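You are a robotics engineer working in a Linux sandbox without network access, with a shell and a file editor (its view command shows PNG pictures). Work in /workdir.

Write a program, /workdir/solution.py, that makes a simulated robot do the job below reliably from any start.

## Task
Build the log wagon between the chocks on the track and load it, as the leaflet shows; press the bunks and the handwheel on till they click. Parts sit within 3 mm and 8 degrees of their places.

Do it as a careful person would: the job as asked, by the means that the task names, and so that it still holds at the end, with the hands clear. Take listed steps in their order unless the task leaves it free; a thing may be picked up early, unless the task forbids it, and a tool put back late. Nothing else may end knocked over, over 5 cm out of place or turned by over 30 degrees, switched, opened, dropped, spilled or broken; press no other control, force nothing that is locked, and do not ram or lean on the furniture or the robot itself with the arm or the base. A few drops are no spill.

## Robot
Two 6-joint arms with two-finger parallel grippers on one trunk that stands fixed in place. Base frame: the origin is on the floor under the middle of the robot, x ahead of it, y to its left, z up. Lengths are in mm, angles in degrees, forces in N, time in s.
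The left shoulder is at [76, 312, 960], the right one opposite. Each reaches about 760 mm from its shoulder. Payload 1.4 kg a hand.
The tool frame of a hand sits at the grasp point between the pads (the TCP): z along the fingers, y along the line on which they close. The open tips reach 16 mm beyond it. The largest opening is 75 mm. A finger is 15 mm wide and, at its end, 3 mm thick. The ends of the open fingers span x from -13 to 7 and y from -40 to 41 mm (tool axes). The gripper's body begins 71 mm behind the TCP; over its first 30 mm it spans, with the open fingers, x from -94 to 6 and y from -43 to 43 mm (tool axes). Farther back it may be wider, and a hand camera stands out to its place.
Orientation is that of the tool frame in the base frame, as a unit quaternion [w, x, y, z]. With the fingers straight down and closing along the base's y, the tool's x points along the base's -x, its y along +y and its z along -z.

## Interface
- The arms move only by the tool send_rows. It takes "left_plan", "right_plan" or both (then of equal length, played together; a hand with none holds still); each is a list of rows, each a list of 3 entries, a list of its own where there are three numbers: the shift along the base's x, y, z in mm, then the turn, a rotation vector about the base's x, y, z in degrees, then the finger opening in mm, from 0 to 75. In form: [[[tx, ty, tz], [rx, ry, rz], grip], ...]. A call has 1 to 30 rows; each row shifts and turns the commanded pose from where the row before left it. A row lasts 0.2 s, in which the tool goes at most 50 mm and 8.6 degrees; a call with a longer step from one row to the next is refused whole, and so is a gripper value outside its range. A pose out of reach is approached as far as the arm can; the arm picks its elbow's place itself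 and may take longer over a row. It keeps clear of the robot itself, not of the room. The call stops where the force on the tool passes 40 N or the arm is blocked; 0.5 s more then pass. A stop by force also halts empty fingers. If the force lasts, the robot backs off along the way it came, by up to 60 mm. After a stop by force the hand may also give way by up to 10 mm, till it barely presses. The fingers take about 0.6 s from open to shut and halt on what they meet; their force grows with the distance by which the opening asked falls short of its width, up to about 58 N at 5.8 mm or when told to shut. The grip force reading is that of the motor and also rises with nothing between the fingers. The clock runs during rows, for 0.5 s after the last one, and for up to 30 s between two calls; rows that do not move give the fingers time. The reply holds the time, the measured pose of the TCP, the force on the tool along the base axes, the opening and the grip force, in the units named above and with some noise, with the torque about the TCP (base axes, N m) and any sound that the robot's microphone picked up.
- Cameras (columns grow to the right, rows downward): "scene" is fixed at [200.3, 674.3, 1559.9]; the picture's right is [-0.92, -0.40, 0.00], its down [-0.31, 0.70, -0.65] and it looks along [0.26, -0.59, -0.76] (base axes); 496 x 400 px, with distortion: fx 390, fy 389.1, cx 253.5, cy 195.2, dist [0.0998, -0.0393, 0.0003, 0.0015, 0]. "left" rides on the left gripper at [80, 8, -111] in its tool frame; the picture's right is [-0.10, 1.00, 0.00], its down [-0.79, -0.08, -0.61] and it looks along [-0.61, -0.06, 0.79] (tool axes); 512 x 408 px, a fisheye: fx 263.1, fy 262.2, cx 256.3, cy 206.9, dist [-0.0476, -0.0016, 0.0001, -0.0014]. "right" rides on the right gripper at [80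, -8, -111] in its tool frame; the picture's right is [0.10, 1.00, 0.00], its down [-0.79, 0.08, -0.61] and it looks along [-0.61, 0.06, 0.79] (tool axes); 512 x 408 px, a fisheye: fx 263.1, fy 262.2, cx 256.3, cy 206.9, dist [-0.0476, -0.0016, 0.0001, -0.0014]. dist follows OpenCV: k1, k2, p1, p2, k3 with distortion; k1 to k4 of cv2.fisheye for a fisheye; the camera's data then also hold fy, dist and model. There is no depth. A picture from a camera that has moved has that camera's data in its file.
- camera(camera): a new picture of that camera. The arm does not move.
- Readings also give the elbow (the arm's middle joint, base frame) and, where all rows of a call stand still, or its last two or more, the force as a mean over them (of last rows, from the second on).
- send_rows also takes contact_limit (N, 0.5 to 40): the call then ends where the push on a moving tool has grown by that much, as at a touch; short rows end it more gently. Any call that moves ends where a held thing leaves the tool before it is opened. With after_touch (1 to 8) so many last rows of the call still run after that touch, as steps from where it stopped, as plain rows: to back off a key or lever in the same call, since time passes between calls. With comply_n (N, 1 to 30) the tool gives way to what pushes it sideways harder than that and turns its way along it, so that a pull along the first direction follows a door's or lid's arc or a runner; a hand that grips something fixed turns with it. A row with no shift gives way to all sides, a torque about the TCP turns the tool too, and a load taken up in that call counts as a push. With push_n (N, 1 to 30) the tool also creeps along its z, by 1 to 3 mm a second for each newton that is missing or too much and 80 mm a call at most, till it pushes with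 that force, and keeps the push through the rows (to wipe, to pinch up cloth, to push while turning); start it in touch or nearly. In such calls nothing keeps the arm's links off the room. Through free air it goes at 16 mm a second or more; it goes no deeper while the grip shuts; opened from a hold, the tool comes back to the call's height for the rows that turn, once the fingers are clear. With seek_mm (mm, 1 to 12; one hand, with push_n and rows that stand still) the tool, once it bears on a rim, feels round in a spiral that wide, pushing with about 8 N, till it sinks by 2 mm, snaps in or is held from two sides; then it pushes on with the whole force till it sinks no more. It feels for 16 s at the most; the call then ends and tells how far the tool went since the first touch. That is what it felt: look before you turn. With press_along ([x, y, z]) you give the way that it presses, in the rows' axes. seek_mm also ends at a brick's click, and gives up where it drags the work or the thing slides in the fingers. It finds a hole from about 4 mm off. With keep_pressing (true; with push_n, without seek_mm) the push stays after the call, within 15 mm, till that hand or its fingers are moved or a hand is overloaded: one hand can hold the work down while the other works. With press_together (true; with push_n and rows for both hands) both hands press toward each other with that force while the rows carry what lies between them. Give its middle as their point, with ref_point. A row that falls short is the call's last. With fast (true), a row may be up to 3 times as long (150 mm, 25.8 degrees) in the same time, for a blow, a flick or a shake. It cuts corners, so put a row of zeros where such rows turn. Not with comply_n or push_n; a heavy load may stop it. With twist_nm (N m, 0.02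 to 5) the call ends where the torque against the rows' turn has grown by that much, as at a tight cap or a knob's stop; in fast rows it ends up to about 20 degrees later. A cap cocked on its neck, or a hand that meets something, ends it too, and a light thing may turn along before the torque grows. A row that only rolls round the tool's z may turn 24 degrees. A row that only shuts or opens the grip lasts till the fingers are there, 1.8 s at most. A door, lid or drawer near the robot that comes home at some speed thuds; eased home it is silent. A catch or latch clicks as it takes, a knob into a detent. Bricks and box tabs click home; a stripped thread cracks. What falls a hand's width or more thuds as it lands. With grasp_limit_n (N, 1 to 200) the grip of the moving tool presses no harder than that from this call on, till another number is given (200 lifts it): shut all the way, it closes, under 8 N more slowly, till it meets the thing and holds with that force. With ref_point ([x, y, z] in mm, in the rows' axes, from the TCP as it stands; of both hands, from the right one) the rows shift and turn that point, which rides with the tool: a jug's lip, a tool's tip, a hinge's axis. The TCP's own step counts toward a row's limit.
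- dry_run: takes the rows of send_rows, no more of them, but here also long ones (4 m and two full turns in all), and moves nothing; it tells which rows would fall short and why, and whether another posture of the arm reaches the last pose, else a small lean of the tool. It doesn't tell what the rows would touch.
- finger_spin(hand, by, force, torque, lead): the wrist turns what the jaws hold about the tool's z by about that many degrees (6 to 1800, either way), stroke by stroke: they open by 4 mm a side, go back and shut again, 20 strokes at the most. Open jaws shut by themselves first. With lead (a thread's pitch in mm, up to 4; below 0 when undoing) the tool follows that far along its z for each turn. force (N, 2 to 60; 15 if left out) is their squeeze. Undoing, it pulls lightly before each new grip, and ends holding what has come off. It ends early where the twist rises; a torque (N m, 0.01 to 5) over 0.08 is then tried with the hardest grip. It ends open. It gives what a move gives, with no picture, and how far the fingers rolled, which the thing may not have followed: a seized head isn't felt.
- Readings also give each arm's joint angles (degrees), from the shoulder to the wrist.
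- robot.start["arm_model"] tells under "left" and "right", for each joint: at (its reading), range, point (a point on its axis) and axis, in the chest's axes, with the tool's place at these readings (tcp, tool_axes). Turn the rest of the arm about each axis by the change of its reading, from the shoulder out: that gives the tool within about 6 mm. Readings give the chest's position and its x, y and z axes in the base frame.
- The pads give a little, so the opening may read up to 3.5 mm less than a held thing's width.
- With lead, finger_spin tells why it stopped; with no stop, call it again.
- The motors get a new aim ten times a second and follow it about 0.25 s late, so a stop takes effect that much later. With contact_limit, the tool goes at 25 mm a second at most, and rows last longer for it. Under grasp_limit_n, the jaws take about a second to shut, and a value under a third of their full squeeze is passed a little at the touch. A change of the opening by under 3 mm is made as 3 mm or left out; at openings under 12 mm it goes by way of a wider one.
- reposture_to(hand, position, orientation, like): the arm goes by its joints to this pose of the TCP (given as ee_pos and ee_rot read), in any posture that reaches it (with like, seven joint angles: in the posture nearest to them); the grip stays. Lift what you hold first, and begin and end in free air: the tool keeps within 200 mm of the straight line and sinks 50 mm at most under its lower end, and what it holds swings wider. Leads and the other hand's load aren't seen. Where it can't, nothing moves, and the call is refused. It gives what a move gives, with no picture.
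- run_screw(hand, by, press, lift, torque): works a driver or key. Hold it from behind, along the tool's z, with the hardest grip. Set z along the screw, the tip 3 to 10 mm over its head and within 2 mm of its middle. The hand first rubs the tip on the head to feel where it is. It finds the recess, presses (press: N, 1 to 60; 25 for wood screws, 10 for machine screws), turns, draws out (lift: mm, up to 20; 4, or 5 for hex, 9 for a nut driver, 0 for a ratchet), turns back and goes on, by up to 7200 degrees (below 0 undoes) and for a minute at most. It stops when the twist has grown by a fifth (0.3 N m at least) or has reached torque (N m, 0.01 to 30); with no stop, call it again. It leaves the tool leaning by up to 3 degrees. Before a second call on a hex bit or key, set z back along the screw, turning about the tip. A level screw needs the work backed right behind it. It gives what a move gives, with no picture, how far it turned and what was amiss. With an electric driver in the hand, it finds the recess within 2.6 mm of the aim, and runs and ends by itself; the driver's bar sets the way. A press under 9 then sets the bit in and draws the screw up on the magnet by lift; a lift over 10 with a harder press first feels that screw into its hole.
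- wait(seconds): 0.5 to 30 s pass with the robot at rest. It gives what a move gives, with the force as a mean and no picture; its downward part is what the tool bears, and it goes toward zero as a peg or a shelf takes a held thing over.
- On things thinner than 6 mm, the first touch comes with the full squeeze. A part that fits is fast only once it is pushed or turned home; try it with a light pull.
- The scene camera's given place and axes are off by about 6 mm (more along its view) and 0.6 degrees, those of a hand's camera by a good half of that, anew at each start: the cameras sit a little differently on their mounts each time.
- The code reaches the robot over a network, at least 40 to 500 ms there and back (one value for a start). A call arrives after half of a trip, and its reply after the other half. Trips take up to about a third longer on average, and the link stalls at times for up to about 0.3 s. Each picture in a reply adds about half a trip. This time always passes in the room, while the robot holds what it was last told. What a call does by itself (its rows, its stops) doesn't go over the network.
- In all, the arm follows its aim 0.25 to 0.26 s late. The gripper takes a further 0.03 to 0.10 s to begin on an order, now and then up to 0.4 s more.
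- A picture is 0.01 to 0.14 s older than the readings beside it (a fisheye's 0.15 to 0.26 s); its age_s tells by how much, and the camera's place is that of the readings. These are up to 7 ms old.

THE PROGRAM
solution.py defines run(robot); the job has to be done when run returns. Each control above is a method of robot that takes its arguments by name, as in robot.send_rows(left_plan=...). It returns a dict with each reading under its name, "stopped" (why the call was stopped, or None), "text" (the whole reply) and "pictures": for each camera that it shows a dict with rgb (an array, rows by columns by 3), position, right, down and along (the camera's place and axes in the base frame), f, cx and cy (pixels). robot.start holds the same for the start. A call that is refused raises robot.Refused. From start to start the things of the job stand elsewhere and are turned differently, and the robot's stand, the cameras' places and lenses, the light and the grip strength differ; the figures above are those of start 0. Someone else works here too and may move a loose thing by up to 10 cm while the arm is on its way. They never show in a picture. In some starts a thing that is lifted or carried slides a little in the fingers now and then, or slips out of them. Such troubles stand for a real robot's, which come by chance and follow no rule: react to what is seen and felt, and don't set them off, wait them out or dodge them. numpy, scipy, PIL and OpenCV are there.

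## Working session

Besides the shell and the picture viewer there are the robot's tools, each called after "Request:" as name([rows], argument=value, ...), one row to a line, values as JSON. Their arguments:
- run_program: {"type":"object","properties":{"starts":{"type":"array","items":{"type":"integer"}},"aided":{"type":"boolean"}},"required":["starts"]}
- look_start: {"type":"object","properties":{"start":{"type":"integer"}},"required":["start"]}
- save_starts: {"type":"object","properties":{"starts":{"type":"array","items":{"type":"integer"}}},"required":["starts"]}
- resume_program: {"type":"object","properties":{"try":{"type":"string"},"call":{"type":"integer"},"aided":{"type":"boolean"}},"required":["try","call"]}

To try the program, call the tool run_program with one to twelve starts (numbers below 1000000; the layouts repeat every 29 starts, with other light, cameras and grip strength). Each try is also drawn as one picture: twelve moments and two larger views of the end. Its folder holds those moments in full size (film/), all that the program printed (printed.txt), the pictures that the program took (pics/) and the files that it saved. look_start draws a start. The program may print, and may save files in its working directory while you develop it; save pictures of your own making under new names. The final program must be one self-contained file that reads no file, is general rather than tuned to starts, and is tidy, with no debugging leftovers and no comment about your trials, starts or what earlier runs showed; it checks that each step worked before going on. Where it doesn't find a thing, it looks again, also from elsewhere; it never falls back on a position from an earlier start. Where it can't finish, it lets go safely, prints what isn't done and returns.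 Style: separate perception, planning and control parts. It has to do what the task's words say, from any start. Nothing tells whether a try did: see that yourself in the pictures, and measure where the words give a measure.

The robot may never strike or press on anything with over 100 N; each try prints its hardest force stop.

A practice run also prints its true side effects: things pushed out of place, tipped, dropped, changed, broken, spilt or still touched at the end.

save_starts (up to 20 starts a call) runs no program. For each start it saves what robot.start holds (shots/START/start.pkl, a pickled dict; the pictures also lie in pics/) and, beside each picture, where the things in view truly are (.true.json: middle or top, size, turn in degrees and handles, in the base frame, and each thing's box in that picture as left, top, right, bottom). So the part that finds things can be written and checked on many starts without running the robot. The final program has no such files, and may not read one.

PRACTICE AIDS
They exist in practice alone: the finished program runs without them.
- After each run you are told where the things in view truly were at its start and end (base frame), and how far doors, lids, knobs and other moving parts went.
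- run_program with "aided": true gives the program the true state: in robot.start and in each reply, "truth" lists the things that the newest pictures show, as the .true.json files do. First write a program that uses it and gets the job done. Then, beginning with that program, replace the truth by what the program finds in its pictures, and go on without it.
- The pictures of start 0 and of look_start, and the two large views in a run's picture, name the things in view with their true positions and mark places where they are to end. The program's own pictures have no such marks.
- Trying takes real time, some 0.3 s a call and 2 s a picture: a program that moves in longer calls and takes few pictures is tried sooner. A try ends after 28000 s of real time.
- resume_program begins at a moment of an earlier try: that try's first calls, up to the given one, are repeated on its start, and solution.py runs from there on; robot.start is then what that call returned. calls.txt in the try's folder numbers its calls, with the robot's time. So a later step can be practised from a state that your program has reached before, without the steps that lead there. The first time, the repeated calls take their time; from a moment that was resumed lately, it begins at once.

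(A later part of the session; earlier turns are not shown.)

```bash
cd /workdir && cat src/40_paths* src/42_grasps* | cut -c1-200
```

```text
# ======================================================================================================
# Planning: room for the arm
# ======================================================================================================

DOWN = np.diag([-1.0, 1.0, -1.0])
PARKED = np.array([-28.0, 5, 104, 60, 90, 0])
PLINTH = box((-200, 166), both_ways(440), (0, 908))


def finger_spheres():
    """Rows of (x, distance from the pad's plane, z, radius, margin) that fill a finger."""
    rows, z = [], Fingers.Z[-1] - 1.2
    while z > Fingers.Z[0]:
        radius = np.interp(z, Fingers.Z, Fingers.THICK) / 2
        front, back = Fingers.FRONT - radius, np.interp(z, Fingers.Z, Fingers.BACK) + radius
        margin = np.interp(z, (-40, 8), (2.5, 0.5))
        rows += [(x, radius, z, radius, margin) for x in np.linspace(back, front, int((front - back) / radius / 2) + 2)]
        z -= 1.7 * radius
    return np.array(rows)


FINGER_SPHERES = finger_spheres()


class Arm:
    """An arm as the planner sees it: true joint angles, in the mat's coordinates."""

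    def __init__(self, start, side):
        self.side = side
        self.kinematics = Kinematics(start, side)
        self.calibration = Calibration(self.kinematics)

    @property
    def origin(self):
        return self.calibration.state[Calibration.ORIGIN]

    @property
    def mount(self):
        return self.calibration.mount

    @property
    def base(self):
        return self.kinematics.points[0] + self.origin

    def solve(self, tools):
        return self.kinematics.solve(pose(-self.origin) @ tools)

    def forward(self, q):
        return pose(self.origin) @ self.kinematics.forward(q)

    def spare(self, q):
        return self.kinematics.spare(q - self.calibration.state[:6] * [0, 0, 0, 1, 1, 1])

    def spheres(self, q, opening):
        """Spheres that fill the arm at an array of postures: centres, radii, and the margins they want."""
        tool, points, axes = self.kinematics.chain(q)
        fingers = [FINGER_SPHERES * [1, side, 1, 1, 1] + [0, side * opening / 2, 0, 0, 0] for side in SIDES]
        lens = self.mount[:3, 3]
        body = [(x, y, -80, 13, 2) for x in np.linspace(-82, -6, 4) for y in np.linspace(-34, 34, 5)]
        body += [(-44, 0, z, 33, 4) for z in (-110, -135, -160)] + [(-80, 0, -102, 20, 3)]
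        body += [(*p, 6, 3) for p in np.linspace((-5, 0, -125), lens - 12 * self.mount[:3, 2], 7)[:-1]]
        body += [(*lens - 12 * self.mount[:3, 2], 17, 2)]
        hand = np.concatenate([*fingers, body])
        centres = hand[:, :3] @ tool[..., :3, :3].swapaxes(-1, -2) + tool[..., None, :3, 3]
        links = [points[..., a, :] + share * (points[..., a + 1, :] - points[..., a, :])
                 for a in (1, 2) for share in np.linspace(0.2, 1, 5)]
        links += [points[..., 4, :], points[..., 4, :] - 30 * axes[..., 4, :]]
        return (np.concatenate([centres, np.stack(links, -2)], -2) + self.origin,
                np.r_[hand[:, 3], [44] * 10, 36, 36], np.r_[hand[:, 4], [8] * 12])

    def solids(self, q, opening):
        """The arm as an obstacle for the other one."""
        tool, points, axes = self.kinematics.chain(q)
        hand = union([Fingers(opening).body, box((-95, 8), both_ways(max(opening / 2 + 26, 47)), (-95, -60)),
                      cylinder((-44, 0, -90), (-44, 0, -200), 34),
                      box((-20, 104), self.mount[1, 3] + np.array([-16, 16]), (-138, -100))])
        links = [cylinder(points[k] - 40 * unit(points[k + 1] - points[k]),
                          points[k + 1] + 40 * unit(points[k + 1] - points[k]), 45) for k in (1, 2)]
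        links.append(cylinder(points[4] + 30 * axes[4], points[4] - 70 * axes[4], 36))
        return (hand.at(tool) + union(links)).at(pose(self.origin))

    def own_room(self, q):
        """Room between the hand and the robot's plinth and upper arm, which the robot judges by its readings."""
        tool, points, axes = self.kinematics.chain(q - self.calibration.state[:6])
        hand = np.array([(-44, 0, -110, 37), (-44, 0, -160, 37), (-80, 0, -102, 23), (0, 0, -20, 45), (0, 0, -70, 40),
                         (*self.mount[:3, 3] - 12 * self.mount[:3, 2], 19)])
        centres = hand[:, :3] @ tool[:, :3, :3].swapaxes(1, 2) + tool[:, None, :3, 3]
        centres = np.concatenate([centres, points[:, 3:5], (points[:, 4] - 30 * axes[:, 4])[:, None]], 1)
        shoulder, link = points[:, 1:2], points[:, 2:3] - points[:, 1:2]
        along = np.clip(((centres - shoulder) * link).sum(2) / (link * link).sum(2), -0.2, 1)
        to_link = np.linalg.norm(centres - shoulder - along[..., None] * link, axis=2) - 58
        to_plinth = PLINTH.distance(centres.reshape(-1, 3)).reshape(len(q), -1)
        return (np.minimum(to_link, to_plinth) - np.r_[hand[:, 3], 52, 44, 44]).min(1)

    def clearance(self, q, opening, obstacles, load=None):
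        """Room (mm) beyond the margins, for each of a list of postures; load is points in the tool's axes."""
        centres, radii, margins = self.spheres(q, opening)
        need = radii + margins
        room = self.own_room(q)
        room[room >= 0] = 30.0
        if load is not None:
            tools = self.forward(q)
            centres = np.concatenate([centres, load @ tools[:, :3, :3].swapaxes(1, 2) + tools[:, None, :3, 3]], 1)
            need = np.r_[need, np.zeros(len(load))]
        low, high = centres.min(0), centres.max(0)
        for group in np.array_split(np.argsort(need), 4):
            a, b = low[group].min(0), high[group].max(0)
            near = obstacles.near((a + b) / 2, np.linalg.norm(b - a) / 2 + need[group].max() + 30)
            distance = near.distance(centres[:, group].reshape(-1, 3)).reshape(len(q), -1)
            room = np.minimum(room, (distance - need[group]).min(1))
        return room


def plan_path(arm, start, goal, opening, obstacles, load=None, roundabout=True):
    """Postures that lead from start to goal with room to spare, or None."""
    ends, sway = np.array([start, goal]), np.array([1, 1, 0.7, 0.5, 0.5, 0.4])
    end_room = arm.clearance(ends, opening, obstacles, load)
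    end_tools = arm.forward(ends)

    def roomy(q):
        away = np.linalg.norm(arm.forward(q)[:, None, :3, 3] - end_tools[:, :3, 3], axis=2)
        need = np.minimum((np.minimum(end_room, 0.5 * end_room) - 0.5 + 0.15 * away).min(1), 14)
        return arm.clearance(q, opening, obstacles, load) >= need

    def free(a, b):
        q = np.linspace(a, b, int(np.abs((b - a) * sway).max() / 1.5) + 2)
        return all(roomy(part).all() for part in (q[::5], q))

    if free(start, goal):
        return [goal]
    lifts = np.pad([(-4, -2, 4), (-9, 0, 4), (-16, 5, 4), (-25, 16, 0), (-38, 32, 0), (-55, 50, 0)], ((0, 0), (1, 2)))
    nodes = np.concatenate([*ends[:, None] + lifts, *(arm.solve(pose(height * EZ) @ end_tools) for height in (25, 60, 120))])
    scatter = np.random.default_rng(0).normal(size=(160, 6)) * np.linspace(4, 22, 160)[:, None] / sway
    for vias in (nodes, np.r_[nodes, np.resize(np.r_[ends, ends, nodes[4:8]], scatter.shape) + scatter])[:1 + roundabout]:
        vias = vias[(arm.spare(vias) > -3) & (vias[:, 2] < 150)]
        route = shortest_route(np.concatenate([ends, vias[roomy(vias)] if len(vias) else vias]), sway, free)
        if route is not None:
            return route
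    return None


def shortest_route(nodes, scale, free):
    """The nodes after the first on the shortest free way to the second, or None; legs are judged only when needed."""
    lengths = np.linalg.norm((nodes[:, None] - nodes) * scale, axis=2) + 3
    judged = {}
    for _ in range(300):
        before = csgraph.dijkstra(lengths, indices=1, return_predecessors=True)[1]
        if before[0] < 0:
            break
        route = [0]
        while route[-1] != 1:
            route.append(before[route[-1]])
        for a, b in zip(route, route[1:]):
            if (a, b) not in judged:
                judged[a, b] = judged[b, a] = free(nodes[a], nodes[b])
            if not judged[a, b]:
                lengths[a, b] = lengths[b, a] = 0
                break
        else:
            return list(nodes[route[1:]])
    return None


def parked(arm, room):
    """A posture in which the arm is folded up and swung as far aside as the room allows."""
    postures = PARKED + np.outer(np.arange(0, 41, 5), np.eye(6)[0])
    return postures[np.argmax(arm.clearance(postures, 75, room) > 12)]


def plan_views(arm, target, opening, obstacles, distance, elevation, azimuths=(0,), fault=None):
    """Postures from which the camera sees the target from about one of those ways, the best first.

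    Azimuth 0 is from the shoulder. fault tells what else speaks against a place of the camera."""
    bearing = np.degrees(np.arctan2(*(target - arm.base)[1::-1]))
    tools, costs = [], []
    asides = sorted({azimuth + aside for azimuth in azimuths for aside in (0, -20, 20, -40, 40)})
    slopes = [slope for slope in elevation - np.array([0, 10, 20, 32, -10, -20]) if 14 < slope < 86]
    for far, slope, aside in itertools.product((1.0, 1.2, 1.5, 1.9), slopes, asides):
        heading = about(EZ, bearing + aside)
        eye = target - far * distance * heading @ about(EY, slope) @ EX
        cost = 6 * (far - 1) + ((slope - elevation) / 16) ** 2 + (np.abs(aside - np.array(azimuths)).min() / 35) ** 2
        cost += fault(eye) if fault else 0
        for off in (12, 22, 32):
            rot = heading @ about(EY, slope - off - np.degrees(np.arcsin(arm.mount[2, 2]))) @ DOWN
            tools.append(pose(eye - rot @ arm.mount[:3, 3], rot))
            costs.append(cost + ((off - 22) / 16) ** 2)
    q = arm.solve(np.array(tools))
    order = np.argsort(costs + (np.maximum(q[:, 0] - 45, 0) / 12) ** 2)
    order = order[(arm.spare(q[order]) > 8) & (q[order, 2] < 140)]
    for batch in np.array_split(order, len(order) // 12 + 1) if len(order) else ():
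        yield from q[batch[(arm.clearance(q[batch], opening, obstacles) > 12) & (arm.own_room(q[batch]) > 8)]]
# ======================================================================================================
# Planning: grasps, and the way of a part to its place
# ======================================================================================================

HOVER = 28.0
DETOUR = 2.0
TIP = np.array([1.0, 0.0, 16.0])
Site = collections.namedtuple("Site", "pose obstacles gap")
Hold = collections.namedtuple("Hold", "cost grip tool opening")
Transfer = collections.namedtuple("Transfer", "cost arm take put stage", defaults=[None])


def way_out(tool):
    """The way in which open fingers leave a part: as nearly upward as their pads allow."""
    return unit(EZ - tool[:3, 1] * tool[2, 1])


def stretch_cost(arm, tools):
    """What it costs to have the tool at each pose and a little above it; infinite out of reach."""
    low, high = (arm.solve(pose(height * EZ) @ tools) for height in (0, 18))
    spare = np.minimum(arm.spare(low), arm.spare(high))
    inward = np.maximum(low[:, 0] - 45, 0)
    return np.where((spare > -2) & (inward < 22), (np.maximum(16 - spare, 0) / 9) ** 2 + (inward / 12) ** 2, np.inf)


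class Holds:
    """All ways for one arm to hold a part at a site; their room is worked out only when it is asked for.

    The tool's poses that have been tried in vain cost more."""

    def __init__(self, arm, kind, site, ways, tried=(), need=0.0):
        self.arm, self.kind, self.site, self.ways, self.need = arm, kind, site, ways, need
        self.tools = site.pose @ kind.symmetries @ np.array([grip.pose for grip in ways])[:, None]
        self.costs = np.full(self.tools.shape[:2], np.inf)
        upright = self.tools[..., 2, 2] < -0.3
        if upright.any():
            roll = np.degrees(np.arcsin(np.abs(self.tools[upright][:, 2, 1])))
            self.costs[upright] = stretch_cost(arm, self.tools[upright]) + (roll / 22) ** 2
        for tool in tried:
            self.costs += 3 * np.exp(-(((self.tools - tool) / [0.3, 0.3, 0.3, 25]) ** 2).sum((2, 3)))
        self.least = self.costs.min(1)
        self.obstacles = site.obstacles + kind.shape.body.at(site.pose)
        self.known = {}

    def best(self, k):
        """The best hold with the k-th grip, or None."""
        if k not in self.known:
            self.known[k] = self._search(k)
        return self.known[k]

    def _search(self, k):
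        order = np.argsort(self.costs[k])[:16]
        order = order[np.isfinite(self.costs[k, order])]
        grip, found = self.ways[k], None
        if not len(order):
            return None
        for play in {self.site.gap, min(self.site.gap, 3.5), 2.0}:
            opening, tools = max(min(grip.width + 2 * play, 75), 12.5), self.tools[k, order]
            costs = self.costs[k, order] + 0.3 * (self.site.gap - play) + (play < 3)
            if found is not None and costs.min() > found.cost:
                continue
            rooms = self.arm.clearance(self.arm.solve(tools), opening, self.obstacles)
            costs += (np.maximum(2.5 - rooms, 0) / 2) ** 2
            for j in np.argsort(costs):
                if rooms[j] < self.need or found is not None and costs[j] > found.cost:
                    continue
                way = [shifted(tools[j], way_out(tools[j]) * height) for height in (7, 15, HOVER)]
                if self.arm.clearance(self.arm.solve(np.array(way)), opening, self.obstacles).min() >= self.need:
                    found = Hold(costs[j], grip, tools[j], opening)
        return found


def pairings(takes, puts, fitting):
    """The least that each grip of each arm can cost at two sites, as (cost, grip's number, holds, holds)."""
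    return [(cost, k, take, put) for take in takes for put in puts if take.arm is put.arm
            for k, cost in enumerate(take.least + put.least + [grip.cost for grip in take.ways])
            if cost < np.inf and (take.ways[k].fitting or not fitting)]


def best_transfer(options, limit=np.inf):
    """The cheapest of the pairings that has room at both sites, or None."""
    best = None
    for least, k, takes, puts in sorted(options, key=lambda option: option[0]):
        if least >= limit:
            break
        if puts.best(k) and takes.best(k):
            cost = takes.ways[k].cost + takes.best(k).cost + puts.best(k).cost
            if cost < limit:
                best, limit = Transfer(cost, takes.arm, takes.best(k), puts.best(k)), cost
    return best


def stages(kind, spots, obstacles):
    """Ways to set a part down on the mat at one of the spots, clear of the obstacles."""
    for spot, rest in itertools.product(spots, kind.rests):
        seen = []
        for yaw in range(0, 360, 30):
            released, settled = (flat_pose(*spot, MAT_Z, yaw) @ t for t in rest)
            if all(gap(kind.nearest(released, other), other)[1] > 5 for other in seen):
                seen.append(released)
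                if obstacles.distance(apply(settled, kind.shape.skin)).min() > 14:
                    yield Rest(released, settled)


class Route:
    """Plans how a part gets from where it lies to its place: at once, or by way of the mat."""

    def __init__(self, arms, fitters, part, goal, scene, tried):
        self.arms, self.part, self.kind, self.goal, self.scene, self.tried = arms, part, part.kind, goal, scene, tried
        self.obstacles = scene.room + scene.solids(part)
        self.takes, self.puts = self.holds(arms, part.pose, 8), self.holds(fitters, goal, 4)

    def holds(self, arms, t, play):
        return [Holds(arm, self.kind, Site(t, self.obstacles, play), self.kind.grips, self.tried) for arm in arms]

    def stages(self, topple):
        found = stages(self.kind, self.scene.free_spots(self.part), self.scene.solids(self.part))
        return [stage for stage in found if topple or np.array_equal(*stage)]

    def direct(self, limit=np.inf):
        return best_transfer(pairings(self.takes, self.puts, True), limit)

    def staged(self, limit=np.inf):
        """The first transfer of the best way by the mat, with the cost of both."""
        options, best = [], None
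        for stage in self.stages(False) if limit > 0 and self.can_take() else ():
            holds = self.holds(self.arms, stage.settled, 6)
            legs = pairings(self.takes, holds, False), pairings(holds, self.puts, True)
            if all(legs):
                options.append(([min(option[0] for option in leg) for leg in legs], legs, stage))
        for least, legs, stage in sorted(options, key=lambda option: sum(option[0]))[:24]:
            first = sum(least) < limit and best_transfer(legs[0], limit - least[1])
            second = first and best_transfer(legs[1], limit - first.cost)
            if second:
                best = first._replace(cost=first.cost + second.cost, stage=stage)
                limit = best.cost - 0.5
        return best

    def can_take(self):
        return any(takes.best(k) for takes in self.takes for k in np.argsort(takes.least))

    def nearer(self):
        """A transfer to the mat that leaves the part more upright, or else just in the open."""
        options = []
        for stage in self.stages(True) if self.can_take() else ():
            leg = pairings(self.takes, self.holds(self.arms, stage.released, 3), False)
            if leg:
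                options.append((min(option[0] for option in leg) + 12 * (1 - stage.settled[2, 2]), leg, stage))
        for _, leg, stage in sorted(options, key=lambda option: option[0])[:40]:
            first = best_transfer(leg)
            if first:
                return first._replace(stage=stage)
        return None


def plan_release(arm, part, width, t, obstacles):
    """How an arm can have the part that it holds at a pose and let go of it there, or None."""
    return Holds(arm, part.kind, Site(t, obstacles, 7), [Grip(inverse(part.own), width, 0.0, True)], need=-2.2).best(0)


def plan_putting_away(arm, part, width, scene):
    """A stage on which an arm can let go of the part that it holds: upright, or else just as it is held."""
    spots, others = scene.free_spots(part), scene.solids(part)
    options = sorted(stages(part.kind, spots, others), key=lambda stage: -stage.released[2, 2])
    options += [Rest(*[flat_pose(*spot, MAT_Z) @ part.kind.lying(part.pose[:3, :3], 5)] * 2) for spot in spots]
    holds = ((plan_release(arm, part, width, stage.released, scene.room + others), stage) for stage in options)
    best = min(itertools.islice((pair for pair in holds if pair[0]), 6), key=lambda pair: pair[0].cost, default=None)


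def plan_touch(arm, point, obstacles):
    """The tool's pose in which the shut fingertips stand on a point, as upright as can be; or None."""
    bearing = np.degrees(np.arctan2(*(point - arm.base)[1::-1]))
    angles = np.array(list(itertools.product(range(-90, 91, 15), range(-20, 51, 10), range(-30, 31, 15))))
    rots = [about(EZ, bearing + yaw) @ about(EY, -lean) @ about(EX, roll) @ DOWN for yaw, lean, roll in angles]
    tools = np.array([pose(point - rot @ TIP + 5.5 * abs(rot[2, 0]) * EZ, rot) for rot in rots])
    costs = stretch_cost(arm, tools) + ((angles / (90, 25, 20)) ** 2).sum(1)
    for k in np.argsort(costs)[:120]:
        way = arm.solve(np.array([shifted(tools[k], height * EZ) for height in (4, 12, HOVER)]))
        if costs[k] < np.inf and arm.clearance(way, 0, obstacles).min() > 2:
            return tools[k]
    return None
```

```bash
cd /workdir && cat src/50_hand* src/60_worker* | cut -c1-200
```

```text
# ======================================================================================================
# Control: driving one arm
# ======================================================================================================

class Trouble(Exception):
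    """A step did not work."""


class Link:
    """The robot, with its latest readings."""

    def __init__(self, robot):
        self.robot, self.reading, self.clicks = robot, robot.start, 0

    def call(self, name, **arguments):
        try:
            reply = getattr(self.robot, name)(**arguments)
        except self.robot.Refused as refusal:
            raise Trouble(f"{name} was refused: {refusal}") from refusal
        if "left_ee_pos" in reply:
            self.reading = reply
        heard = reply["text"].partition("heard:")[2].partition("\n")[0]
        self.clicks += "snap" in heard or "click" in heard
        return reply


class Hand:
    """Moves an arm to true poses.

    A joint follows its motor with some play, and the motor trails its aim by its friction, so each joint
    is led by both. The aims are kept with a slow offset in them; a quicker one fades as the arm moves."""

    PLAY = np.array([0.15, 0.055, 0.0, 0.0, 0.11, 0.06])
    TRAIL = np.array([0.08, 0.28, 0.13, 0.58, 0.6, 0.58])

    def __init__(self, link, side):
        self.link, self.side = link, side
        self.arm = Arm(link.reading, side)
        self.kinematics, self.calibration = self.arm.kinematics, self.arm.calibration
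        self.aim, self.wander, self.last_joints = self.motors, np.zeros(6), self.motors
        self.asked_opening = min(self.opening, 75.0)
        self.held, self.carrier = None, None
        picture = link.reading["pictures"][side]
        self.lens, self.mount_known = Lens(picture), False
        self.nominal_mount = self.calibration.mount = inverse(self.read) @ View(picture, self.lens, self.opening).pose

    @property
    def motors(self):
        return self.kinematics.solve(read_pose(self.link.reading, self.side))

    @property
    def joints(self):
        motors = self.motors
        self.last_joints = np.clip(self.last_joints, motors - self.PLAY, motors + self.PLAY)
        return self.last_joints

    @property
    def read(self):
        return self.kinematics.forward(self.joints)

    @property
    def tool(self):
        return self.calibration.tool(self.read)

    pose = tool

    @property
    def solids(self):
        return self.arm.solids(self.posture, self.opening)

    @property
    def load(self):
        return None if self.held is None else apply(self.held.own, self.held.kind.shape.skin)

    @property
    def posture(self):
        return self.arm.solve(self.tool)

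    @property
    def opening(self):
        return self.link.reading[self.side + "_opening"]

    @property
    def grips(self):
        """Whether the fingers are shut on something."""
        return self.asked_opening == 0 and self.opening > 1.5

    @property
    def force(self):
        return np.array(self.link.reading[self.side + "_wrist_force"])

    def joints_for(self, tool):
        return self.kinematics.solve(self.calibration.reading_for(tool))

    def rows(self, aims):
        """Rows that take the commanded pose through these joint angles."""
        poses, rows = self.kinematics.forward(np.array([self.aim, *aims])), []
        for a, b in zip(poses, poses[1:]):
            count = int((np.array(gap(a, b)) / (45, 8.2)).max()) + 1
            step = difference(b, a) / count
            rows += [[step[:3].tolist(), np.degrees(step[3:]).tolist(), self.asked_opening]] * count
        return rows

    def send(self, rows, **options):
        return self.link.call("send_rows", **{self.side + "_plan": rows}, **options)

    def move(self, rows):
        reply = self.send(rows)
        if reply["stopped"] or "out of reach" in reply["text"]:
            self.forget_aim()
            raise Trouble(f"the {self.side} arm was stopped: {reply['stopped'] or 'out of reach'}")

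    def still(self, count=1):
        return [[[0.0] * 3, [0.0] * 3, self.asked_opening]] * count

    def forget_aim(self):
        self.aim, self.wander = self.motors, np.zeros(6)

    def follow(self, path, learn=True):
        """Leads the joints through a list of angles."""
        path, before, first_motors, slack = np.array(path), self.joints, self.motors, self.PLAY + self.TRAIL
        lead, aims = np.clip(self.aim + self.wander - before, -slack, slack), []
        for q, step in zip(path, np.diff(path, axis=0, prepend=before[None])):
            share = np.clip(np.abs(step) / (0.3 * slack), 0, 1)
            lead = share * np.sign(step) * slack + (1 - share) * lead
            aims.append(q + lead)
        points = self.kinematics.forward(np.array([self.aim + self.wander, *aims]))[:, :3, 3]
        length = np.linalg.norm(np.diff(points, axis=0), axis=1).sum()
        self.wander = self.wander * np.exp(-length / 9)
        low, high = self.kinematics.limits.T
        low = np.maximum(low + 0.5, [-999, -999, self.kinematics.straight + 3, -999, -999, -999])
        aims = np.clip(aims - self.wander, low, high - 0.5)
        rows = self.rows(aims) + self.still()
        for first in range(0, len(rows), 30):
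            self.move(rows[first:first + 30])
        self.aim = aims[-1]
        for q in path:
            self.last_joints = np.where(np.abs(q - path[-1]) > 1.5 * slack, q, self.last_joints)
        if learn:
            self._learn_aim(first_motors, lead, length)

    def _learn_aim(self, before, lead, length):
        """A motor that has moved tells where its aim lies; one that stuck, that it lies near."""
        now, believed = self.motors, self.aim + self.wander
        slid = (np.abs(now - before) > 0.04) & ((length < 30) | (np.abs(lead) > 0.8 * self.TRAIL))
        way = np.sign(now - before if length < 30 else lead)
        surprise = np.where(slid, now + way * self.TRAIL, np.clip(believed, now - self.TRAIL, now + self.TRAIL)) - believed
        size = gap(self.kinematics.forward(believed + surprise), self.kinematics.forward(believed))[0]
        lasting = max(np.interp(length, (20, 150), (0.15, 0.6)), np.interp(size, (2, 6), (0.15, 0.8)))
        self.aim = self.aim + lasting * surprise
        self.wander = self.wander + (1 - lasting) * np.array([0.6, 0.3, 0.6, 0.1, 0, 0]) * surprise

    def swing(self, route):
        """Goes through true postures by the joints, gently when it carries something."""
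        q, stride = self.posture, (14, 5) if self.held else (32, 6.2)
        error = self.joints - q
        final = self.joints_for(self.arm.forward(route[-1])) - route[-1]
        path = []
        for goal in route:
            count = int(np.abs(goal - q).max() / 6) + 1
            while np.abs(goal - q).max() > 0.01:
                leg = np.linspace(q, goal, count + 1)
                poses = self.kinematics.forward(leg)
                if (np.array([gap(a, b) for a, b in zip(poses, poses[1:])]) < stride).all():
                    path += list(leg[1:])
                    break
                count += 1 + count // 5
            q = goal
        if len(path) > 1:
            path.insert(-1, 0.7 * path[-1] + 0.3 * path[-2])
        if path:
            self.follow(np.array(path) + np.linspace(error, final, len(path) + 1)[1:])

    def line(self, tool, step=12.0, learn=True):
        """Goes straight to a true pose."""
        first, last = self.read, self.calibration.reading_for(tool)
        length, angle = gap(last, first)
        count = int(max(length / step, angle / 4)) + 1
        poses = [nudged(first, difference(last, first) * (k + 1) / count) for k in range(count)]
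        self.follow(self.kinematics.solve(np.array(poses)), learn)

    def shift(self, step):
        """Shifts the commanded pose, with no lead."""
        self.move([[np.array(step).tolist(), [0.0] * 3, self.asked_opening]] + self.still())
        self.aim = self.kinematics.solve(shifted(self.kinematics.forward(self.aim), step))

    def press(self, force, **options):
        """Presses straight down."""
        self.send(self.still(3 if "seek_mm" in options else 12), push_n=force, press_along=[0, 0, -1], **options)
        self.forget_aim()

    def ease(self):
        """Takes the strain off after pressing."""
        self.send(self.still(10), push_n=1.5, press_along=[0, 0, -1])
        self.forget_aim()

    def steer(self, aside):
        """A small step of the command that takes a point of the tool towards a level shift."""
        out = (self.tool[:3, 3] - self.arm.base) * [1, 1, 0]
        sweep = np.radians(np.cross(self.kinematics.axes[0], out))
        swing = aside @ unit(sweep)
        idle = np.sign(swing) * self.PLAY[0] - (self.motors - self.joints)[0]
        return 0.45 * aside / max(np.linalg.norm(aside) / 2.5, 1) + 0.6 * idle * sweep * (abs(swing) > 0.35)

    def glide(self, point, goal, pace=1.0, push=4.0):
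        """Comes down steadily until a point of the tool is at the goal's height, steering it to the goal.

        Gives the height left, if the hand is held up though it is led lower by push."""
        led = height = (apply(self.tool, point) - goal)[2]
        while height > 0.3 and height - led < push + 5 * (self.force[2] < 1.5):
            step = min(pace, height + 0.3)
            self.shift(self.steer((goal - apply(self.tool, point)) * [1, 1, 0]) - step * EZ)
            height = (apply(self.tool, point) - goal)[2]
            led = min(led - step + 0.08, height)
        return height

    def set_opening(self, opening, force=None):
        self.asked_opening = float(np.clip(opening, 0, 75))
        self.send(self.still(2), **({"grasp_limit_n": force} if force else {}))
        return self.opening
# ======================================================================================================
# Control: looking and moving with both arms
# ======================================================================================================

ARMS_APART = 26.0


class Worker:
    """Both hands, in the scene that they see."""

    def __init__(self, robot):
        self.link, self.scene = Link(robot), Scene()
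        self.left, self.right = self.hands = [Hand(self.link, side) for side in ("left", "right")]

    def other(self, hand):
        return self.right if hand is self.left else self.left

    def obstacles(self, hand, *but):
        return self.scene.room + self.scene.solids(hand.held, *but) + self.other(hand).solids.grown(ARMS_APART)

    def snap(self, hand):
        """A new picture, taken at rest and placed by the mat's grid."""
        for _ in range(3):
            view = View(self.link.call("camera", camera=hand.side)["pictures"][hand.side], hand.lens, hand.opening)
            if gap(view.pose, hand.kinematics.forward(hand.motors) @ hand.nominal_mount)[0] < 4:
                break
            self.link.call("wait", seconds=0.5)
        view.read, view.screens = hand.read, self.other(hand).solids
        if not hand.mount_known:
            mount = measure_mount([view], hand.nominal_mount)
            if mount is not None:
                hand.calibration.mount, hand.mount_known = mount, True
        view.mount = hand.calibration.mount
        self.scene.origin = register(view, *hand.calibration.expect(view.read), self.scene.origin)
        self.scene.views.append(view)
        return view

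    def look(self, hands, spreads=None, expected=None):
        """Takes a picture with each hand and fits the given things anew. Gives those that should show but don't."""
        views = {hand: self.snap(hand) for hand in hands}
        shots = list(views.values())
        for hand, view in views.items():
            if hand.held:
                hand.held.carrier, hand.held.own = view, inverse(view.mount) @ hand.held.own
        if min(view.share for view in shots) < 0.8 or not spreads:
            self.scene.adjust({}, shots)
        priors, missing = {}, []
        for thing, spread in (spreads or {}).items():
            axes = thing.carrier.tool[:3, :3] if thing.carrier in shots else np.eye(3)
            eyes = self.scene.witnesses(thing, shots)
            for spread in [KEPT] * (eyes < 2 and thing.measured) + [IN_HAND, SLID] if spread is IN_HAND else [spread]:
                fit, prior = self.scene.follow(thing, shots, spread, axes, (expected or {}).get(thing, ()))
                if fit.support > LOOKS[thing.kind].least - 0.1 * (spread is not KEPT):
                    thing.pose, priors[thing] = fit.pose, prior
                    thing.measured = spread is KEPT or eyes > 1
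                    break
            else:
                missing += [thing] * (eyes > 0)
        self.fits = self.scene.adjust(priors, shots) if priors else {}
        for hand, view in views.items():
            hand.calibration.learn(view.read, view.pose, view.covariance)
            if hand.held:
                hand.held.carrier, hand.held.own = hand, view.mount @ hand.held.own
        return missing

    def see(self, hands, spreads, expected=None):
        """As look, but each of the things has to show."""
        missing = self.look(hands, spreads, expected)
        for thing in missing:
            thing.doubted = True
        if missing:
            raise Trouble(f"the {missing[0].kind.name} is not where it was")

    def go(self, hand, posture):
        route = plan_path(hand.arm, hand.posture, posture, hand.opening, self.obstacles(hand), hand.load)
        if route is None:
            raise Trouble(f"no free way for the {hand.side} arm")
        hand.swing(route)

    def park(self, hand):
        posture = parked(hand.arm, self.scene.room)
        if np.abs(hand.posture - posture).max() > 6:
            self.go(hand, posture)

    def face(self, hand, target, distance, elevation, azimuths=(0,), extra=Solids(), fault=None):
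        """Brings the hand's camera to see a point; tells whether it could."""
        obstacles = self.obstacles(hand)
        postures = plan_views(hand.arm, np.array(target, float), hand.opening, obstacles + extra, distance, elevation, azimuths, fault)
        for posture in itertools.islice(postures, 8):
            route = plan_path(hand.arm, hand.posture, posture, hand.opening, obstacles, hand.load, roundabout=False)
            if route:
                hand.swing(route)
                return True
        return False

    def take(self, hand, thing, hold, force=200):
        """Grasps a thing and lifts it clear."""
        grip = inverse(thing.pose) @ hold.tool

        def tool_at(height):
            tool = thing.pose @ grip
            return shifted(tool, way_out(tool) * height)

        hand.set_opening(hold.opening)
        self.go(hand, hand.arm.solve(tool_at(HOVER)))
        self.see([hand], {thing: RESTING})
        hand.line(tool_at(16), 4)
        hand.line(tool_at(5), 3)
        self.see([hand], {thing: RESTING})
        hand.glide(PAD, apply(tool_at(0), PAD), 1.5)
        opening = hand.set_opening(0, force)
        if not -4.0 < opening - hold.grip.width < 1.0:
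            thing.doubted = True
            raise Trouble(f"the fingers shut to {opening:.0f} mm on the {thing.kind.name}")
        thing.mount_on(hand)
        thing.own[1, 3] -= apply(thing.own, apply(grip, PAD))[1]
        hand.held, thing.measured = thing, False
        hand.line(shifted(hand.tool, (thing.kind.depth + 16) * EZ), learn=False)
        self.see([hand], {thing: IN_HAND})

    def let_go(self, hand, opening, carrier=None):
        hand.held.mount_on(carrier)
        hand.held = None
        hand.set_opening(opening, 200)
        hand.line(shifted(hand.tool, way_out(hand.tool) * HOVER), 6, learn=False)

    def set_down(self, hand, stage):
        """Sets the held part down on the mat."""
        part = hand.held
        hold = plan_release(hand.arm, part, hand.opening + 1.5, stage.released, self.scene.room + self.scene.solids(part))
        if hold is None:
            raise Trouble(f"the {part.kind.name} can't be set down with this grip")
        part.own = inverse(hold.tool) @ stage.released
        self.go(hand, hand.arm.solve(shifted(hold.tool, 24 * EZ)))
        self.look([hand], {part: IN_HAND})
        hand.line(shifted(stage.released, 6 * EZ) @ inverse(part.own), 3)
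        self.look([hand], {part: IN_HAND})
        hand.glide(apply(part.own, part.kind.centre), apply(stage.released, part.kind.centre) - 0.5 * EZ, 1.3, 3)
        self.let_go(hand, hold.opening)
        part.pose = shifted(stage.settled, (part.centre - apply(stage.settled, part.kind.centre)) * [1, 1, 0])
        part.doubted = bool(self.look([hand], {part: RESTING}))

    def withdraw(self, hand):
        """Takes a hand up from what it was at when its work broke off."""
        part = hand.held
        if part and not hand.grips:
            hand.held, part.doubted = None, True
            part.mount_on(None)
            part.pose = flat_pose(*part.centre[:2], MAT_Z) @ part.kind.lying(part.pose[:3, :3])
        elif hand.grips and not part:
            hand.set_opening(hand.opening + 10)
        if hand.arm.clearance(hand.posture[None], hand.opening, self.obstacles(hand), hand.load)[0] < 10:
            hand.line(shifted(hand.tool, HOVER * (EZ if hand.held else way_out(hand.tool))), 6, learn=False)

    def put_away(self, hand):
        stage = plan_putting_away(hand.arm, hand.held, hand.opening + 1.5, self.scene)
        if stage is None:
            raise Trouble(f"there is no room to set the {hand.held.kind.name} down")
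        self.park(self.other(hand))
        self.set_down(hand, stage)

    def touch(self, hand, point):
        """Stands the shut fingertips on a point."""
        tool = plan_touch(hand.arm, point, self.obstacles(hand))
        if tool is None:
            raise Trouble(f"the {hand.side} fingertips can't get there")
        hand.set_opening(0, 200)
        self.go(hand, hand.arm.solve(shifted(tool, HOVER * EZ)))
        self.look([hand])
        hand.line(shifted(tool, 6 * EZ), 3)
        hand.glide(TIP, apply(tool, TIP) - EZ, 1.5, 3)
```

```bash
cd /workdir && cat src/61_search* src/62_place* src/70_job* | cut -c1-200
```

```text
# ======================================================================================================
# Control: looking for things
# ======================================================================================================

class Searcher(Worker):
    """Takes the cameras to where things may be, till it has found them."""

    KIT = {FRAME_BOARD: 1, FRAME: 1, STAKE: 4, COUPLER: 2, HANDWHEEL: 1, LOG_BOARD: 1, LOG: 3, BUNK: 2, WHEELSET: 2}
    # Where things are sought first, as corners of a region about the track's middle.
    LEFT, RIGHT = ((-240, 130), (300, 420)), ((-240, -470), (150, -100))
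    TABLE = ((-250, -520), (320, 520))

    def survey(self):
        """Finds the track, the leaflet behind it and the kit on both sides."""
        scene = self.scene
        self.glance()
        if not self.gather(TRACK, 1, np.array([(330, -150), (700, 280)])):
            raise Trouble("the track was not found")
        track = scene.of(TRACK)[0]
        track.pose = TRACK.nearest(track.pose, flat_pose(0, 0, 0, -90))
        scene.map_wall()
        if not self.gather(LEAFLET, 1, self.region(((190, -200), (290, 80)))):
            raise Trouble("the leaflet was not found")
        scene.headroom = 88
        self.scan(self.region(((-160, 0), (-140, 0))), ((0, 65),), 2)
        scene.map_mat()
        for corners, ways, kinds in ((self.LEFT, ((0, 68), (-55, 52), (55, 52)), list(self.KIT)[:5]),
                                     (self.RIGHT, ((35, 62), (-40, 60)), list(self.KIT)[5:])):
            scene.views.clear()
            self.scan(self.region(corners), ways)
            for kind in kinds:
                hints = [board.pose @ hole for board in scene.of(FRAME_BOARD) for hole in stake_holes() if kind is STAKE]
                self.gather(kind, self.KIT[kind], self.region(corners), hints)
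        scene.headroom = 0
        scene.views.clear()

    def glance(self):
        """First pictures from high up, from which each arm learns how it truly stands."""
        for hand, spots in ((self.left, ((390, 200, 0, 5), (400, 90, -15, 10), (430, 330, 10, 25))),
                            (self.right, ((390, -130, 10, 5), (400, -20, 20, 10), (420, -260, 0, 20)))):
            if hand is self.right:
                hand.calibration.share_origin(self.left.calibration)
            for x, y, yaw, lean in spots:
                self.go(hand, hand.arm.solve(pose((x, y, 900), about(EZ, yaw) @ about(EY, -lean) @ DOWN)))
                self.look([hand])
            self.park(hand)

    def region(self, corners):
        return self.scene.of(TRACK)[0].pose[:2, 3] + corners

    def scan(self, corners, ways, hands=1, distance=240):
        """Takes pictures of a region with the nearest hands, from each (azimuth, elevation)."""
        counts = np.maximum(np.round(np.ptp(corners, axis=0) / 200), 1)
        spots = np.array(list(itertools.product(*(low + (high - low) * (np.arange(count) + 0.5) / count
                                                  for low, high, count in zip(*corners, counts)))))
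        away = np.array([np.linalg.norm(spots - hand.arm.base[:2], axis=1) for hand in self.hands])
        for hand, own, other in zip(self.hands, away, away[::-1]):
            for spot in spots[(own <= other) | (own < 640) & (hands > 1)]:
                self.park(self.other(hand))
                for azimuth, elevation in ways:
                    if self.face(hand, (*spot, 755), distance, elevation, (azimuth,)):
                        self.look([hand])

    def seek(self, kind, count, corners, hints=(), top=MAT_Z + 12, but=()):
        """The poses of up to so many things of a kind; it looks again from elsewhere if need be."""
        found = []
        for ways in (((-30, 75), (60, 45)), ((20, 50), (-70, 45)), None):
            others = self.scene.solids(*but) + union(kind.shape.body.at(t) for t in found)
            more, doubtful = find(kind, list(self.scene.views), (*corners[0], MAT_Z),
                                  (*corners[1], MAT_Z if kind in LANDMARKS else top), count - len(found), others, hints)
            found, hints = found + more, ()
            if len(found) == count or ways is None:
                return found
            for spot in doubtful[:2]:
                self.scan(np.array([spot[:2]] * 2), ways, 1, 280 if kind in LANDMARKS else 170)
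            if not doubtful or ways[0][0] > 0:
                self.scan(corners, ways[:1])

    def gather(self, kind, count, corners, hints=()):
        """Adds things of a kind to the scene; tells whether there were so many."""
        found = self.seek(kind, count, corners, hints)
        self.scene.things += [Thing(kind, t) for t in found]
        return len(found) == count

    def search(self, kind, lost=None):
        """The pose of a missing thing: round where it was last, or else anywhere on the table; or None."""
        scene, table = self.scene, self.region(self.TABLE)
        wagon = self.region(((-60, -150), (60, 150)))
        regions = [lost.centre[:2] + np.array([[-reach], [reach]]) for reach in (125, 230) if lost]
        regions += [self.region(corners) for corners in (self.LEFT, self.RIGHT, ((-240, -140), (150, 160)))]
        scene.headroom = 60
        try:
            for k, corners in enumerate(np.clip(regions, *table)):
                scene.views.clear()
                near = bool(lost) and k == 0
                self.scan(corners, ((0, 70), (-55, 50), (55, 50)) if near else ((-35, 62), (35, 62)), 1 + near)
                top = MAT_Z + (105 if ((corners[0] < wagon[1]) & (corners[1] > wagon[0])).all() else 30)
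                for t in self.seek(kind, 1, corners, top=top, but=[lost] * bool(lost)):
                    return t
        finally:
            scene.headroom = 0
        return None
# ======================================================================================================
# Control: putting a part in its place
# ======================================================================================================

class Fitting:
    """Puts the part that a hand holds in a place, while the other hand watches."""

    OFFSETS = ((0, 0), (0, 0), (0.9, 0), (-0.9, 0), (0, 0.9), (0, -0.9))

    def __init__(self, worker, hand, place):
        self.worker, self.scene, self.hand, self.place = worker, worker.scene, hand, place
        self.part, self.helper, self.eyes = hand.held, worker.other(hand), [hand]
        self.depth, self.hold, self.clicks = place.kind.depth, None, worker.link.clicks

    def run(self):
        self.bring()
        for offset in self.OFFSETS:
            self.align(np.r_[offset, 0])
            if self.enter(np.r_[offset, 0]):
                break
            self.hand.line(self.tool_at(self.depth + 16), 4, learn=False)
        else:
            raise Trouble(f"the {self.place.name} does not go in")
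        self.place.part = self.part
        self.worker.let_go(self.hand, self.hold.opening, self.place.below.part)
        self.worker.see(self.eyes, {self.part: LET_GO} | self.bearers(), {self.part: [self.place.over()]} | self.rockings())

    def tool_at(self, height):
        return self.place.over(height) @ inverse(self.part.own)

    def bearers(self):
        """The parts under the place, with how far each may have moved."""
        return {thing: SEATED for thing in self.scene.things
                if self.place.below.part.rides_on(thing) and thing.kind not in LANDMARKS}

    def rockings(self):
        """How the frame may stand while a part bears on it beyond its wheels."""
        below, x = self.place.below, self.place.own[0, 3]
        if abs(x) <= AXLE_X or below.kind is not FRAME:
            return {}
        axle = pose((np.sign(x) * AXLE_X, 0, SEAT_Z))
        return {below.part: [below.over() @ axle @ spun(EY, np.sign(x) * angle) @ inverse(axle) for angle in (0, 1.5, 3, 4.5, 6)]}

    def see(self):
        self.worker.see(self.eyes, {self.part: IN_HAND} | self.bearers(), self.rockings())

    def bring(self):
        """Carries the part to above its place, and brings the other camera to where it sees the work."""
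        hand, part, goal = self.hand, self.part, self.place.over()
        self.hold = plan_release(hand.arm, part, hand.opening + 1.5, goal, self.scene.room + self.scene.solids(part))
        if self.hold is None:
            raise Trouble(f"the {self.place.name} can't be put in with this grip")
        part.own = inverse(self.hold.tool) @ goal
        self.worker.go(hand, hand.arm.solve(self.tool_at(self.place.entry)))
        working = union(hand.arm.solids(hand.arm.solve(self.tool_at(height)), hand.opening + 16)
                        for height in (0, self.place.entry + 12))
        point = apply(self.place.over(self.depth / 2), part.kind.centre)
        own_sight = unit(point - apply(self.hold.tool, hand.arm.mount[:3, 3]))
        screens = hand.arm.solids(hand.arm.solve(self.hold.tool), hand.opening) + self.scene.solids(part)
        screens, marks = screens.near(point, 200), apply(self.place.over(self.depth / 2), part.kind.shape.skin[:24])

        def fault(eye):
            return 9 * screens.hides(marks, eye).mean() ** 2 + 5 * (unit(point - eye) @ own_sight) ** 2

        if self.worker.face(self.helper, point, 190, 35, range(-60, 61, 20), working.grown(ARMS_APART) + part.solids, fault):
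            self.eyes.append(self.helper)
        self.see()

    def align(self, offset):
        """Brings the part to just above where it enters, by what the cameras see."""
        hand = self.hand
        for attempt in range(4):
            if attempt or self.place.entry > self.depth + 20:
                hand.line(self.tool_at(self.depth + 17), 4)
            hand.line(self.tool_at(self.depth + 8), 2.5)
            self.see()
            for height in (4.5, 1.5):
                goal = shifted(self.place.over(self.depth + height), offset)
                hand.glide(self.part.own[:3, 3], goal[:3, 3])
            if np.linalg.norm((self.part.pose - goal)[:2, 3]) < 0.8 and gap(self.part.pose, goal)[1] < 1.5:
                break

    def lower(self, height, offset):
        """Lets the part down to a height, or till it is held up; gives the height at which it shows."""
        self.hand.glide(self.part.own[:3, 3], self.place.over(height)[:3, 3] + offset, 0.9, 3)
        self.see()
        return self.place.miss(self.part)[0][2]

    def enter(self, offset):
        """Lets the part down into its place; tells whether it went in."""
        if self.lower(self.depth - 4, offset) > self.depth - 2:
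            return False
        return self.lower(0, np.zeros(3)) < 0.5 * self.depth


class Pressing(Fitting):
    """Puts in a part that has to be pressed till it clicks."""

    def enter(self, offset):
        self.lower(self.depth - 4, offset)
        if not self.clicked and np.linalg.norm(self.place.miss(self.part)[0][:2]) < 2.5:
            self.press()
            if not self.clicked:
                self.see()
        self.place.clicked = self.clicked or np.abs(self.place.miss(self.part)[0]).max() < 0.8
        return self.place.clicked

    @property
    def clicked(self):
        return self.worker.link.clicks > self.clicks

    def press(self):
        self.hand.press(25, seek_mm=3)
        for force in (30, 30):
            if not self.clicked:
                self.hand.press(force)
        self.hand.ease()


class SteadiedPressing(Pressing):
    """Presses a part on beyond the wheels, while the other hand keeps the wagon from tipping."""

    def press(self):
        helper, point = self.helper, apply(self.place.below.part.pose, (-22, 0, DECK_Z))
        watching = helper.posture
        self.worker.touch(helper, point)
        try:
            helper.press(25, keep_pressing=True)
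            super().press()
        finally:
            helper.ease()
            helper.line(shifted(helper.tool, HOVER * EZ), 6, learn=False)
            self.worker.go(helper, watching)
# ======================================================================================================
# Control: the job
# ======================================================================================================

FITTINGS = {BUNK: Pressing, HANDWHEEL: SteadiedPressing}


class Job(Searcher):
    """Fills the wagon's places one after the other, and makes good what goes wrong on the way."""

    def __init__(self, robot):
        super().__init__(robot)
        self.places, self.tried, self.refit = [], [], False

    def build(self):
        self.survey()
        self.places = wagon_places(self.scene.of(TRACK)[0])
        self.fill()

    def fill(self):
        efforts = collections.Counter()
        while max(efforts.values(), default=0) < 12:
            place = self.next_place()
            efforts[place] += 1
            try:
                if any(thing.doubted and not self.holder(thing) for thing in self.scene.things):
                    self.clear_doubts()
                elif place:
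                    self.work_on(place)
                elif self.review():
                    return
            except Trouble as trouble:
                print(f"{place.name if place else 'last look'}: {trouble}")
                self.break_off()

    def break_off(self):
        for hand in self.hands:
            with contextlib.suppress(Trouble):
                self.withdraw(hand)

    def finish(self):
        """Leaves the hands empty and clear of the wagon."""
        self.break_off()
        for hand in self.hands:
            with contextlib.suppress(Trouble):
                if hand.held:
                    self.put_away(hand)
                self.park(hand)

    def holder(self, thing):
        return next((hand for hand in self.hands if hand.held is thing), None)

    def loose(self, kind):
        return [thing for thing in self.scene.of(kind) if not any(place.part is thing and place.done for place in self.places)]

    def next_place(self):
        """The first place that lacks its part. A part that has come to lie in an empty place counts as put in."""
        for place in self.places:
            for part in self.loose(place.kind) if place.below.part and not place.done and place.kind not in FITTINGS else ():
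                if place.holds(part) and not self.holder(part):
                    place.part = part
                    part.mount_on(place.below.part)
        return next((place for place in self.places if not place.done), None)

    def clear_doubts(self):
        """Finds the things again that were not where they had been."""
        for thing in self.scene.things:
            if thing.doubted and not self.holder(thing):
                found = self.search(thing.kind, thing)
                thing.doubted = False
                if found is not None and not any(place.part is thing and place.clicked for place in self.places):
                    thing.pose = thing.kind.nearest(found, thing.pose)

    def plan(self, place):
        """The part to move next for a place, and how."""
        arms = [hand.arm for hand in self.hands]
        fitters = [self.right.arm] if place.kind is HANDWHEEL else arms
        routes = [Route(arms, fitters, part, place.over(), self.scene, self.tried) for part in self.loose(place.kind)]
        best, limit = None, np.inf
        for route in routes:
            transfer = route.direct(limit)
            if transfer:
                best, limit = (route.part, transfer), transfer.cost
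        limit -= DETOUR
        for route in routes:
            transfer = route.staged(limit)
            if transfer:
                best, limit = (route.part, transfer), transfer.cost - 2
        for route in routes if best is None else ():
            transfer = route.nearer()
            if transfer:
                return route.part, transfer
        return best

    def work_on(self, place):
        """Takes one step towards filling a place."""
        hand = next((hand for hand in self.hands if hand.held), None)
        if hand and self.refit and hand.held.kind is place.kind:
            self.refit = False
            return self.fit(hand, place)
        if hand:
            return self.put_away(hand)
        if not self.loose(place.kind):
            found = self.search(place.kind)
            if found is None:
                raise Trouble(f"no {place.kind.name} was found")
            return self.scene.things.append(Thing(place.kind, found))
        plan = self.plan(place)
        if plan is None:
            raise Trouble(f"there is no way to take a {place.kind.name}")
        self.carry_out(place, *plan)

    def carry_out(self, place, part, transfer):
        hand = self.left if transfer.arm is self.left.arm else self.right
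        self.park(self.other(hand))
        self.tried.append(transfer.take.tool)
        self.take(hand, part, transfer.take)
        self.tried[-1] = transfer.put.tool
        if transfer.stage:
            self.set_down(hand, transfer.stage)
        else:
            self.refit = True
            self.fit(hand, place)
        if transfer.stage or place.done:
            self.refit = False
            self.tried.pop()

    def fit(self, hand, place):
        FITTINGS.get(place.kind, Fitting)(self, hand, place).run()

    def review(self):
        """Looks over both ends of the wagon; tells whether all is still in its place."""
        frame = self.scene.of(FRAME)[0]
        for side in SIDES:
            point = apply(frame.pose, (75 * side, 0, 65))
            for hand in self.hands:
                self.park(hand)
            eyes = [hand for hand in self.hands if self.face(hand, point, 200, 42, range(-40, 41, 20))]
            parts = [part for part in self.scene.of(COUPLER, HANDWHEEL, STAKE, LOG) if np.linalg.norm(part.centre - point) < 90]
            if eyes:
                self.see(eyes, dict.fromkeys([frame, *parts], SEATED))
        return self.next_place() is None


def run(robot):
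    job = Job(robot)
    try:
        job.build()
    except Trouble as trouble:
        print(trouble)
    finally:
        job.finish()
    undone = [place.name for place in job.places if not place.done]
    if job.places and not undone:
        print("The wagon is built and loaded.")
    else:
        print("Not done:", ", ".join(undone) or "the whole wagon")
```

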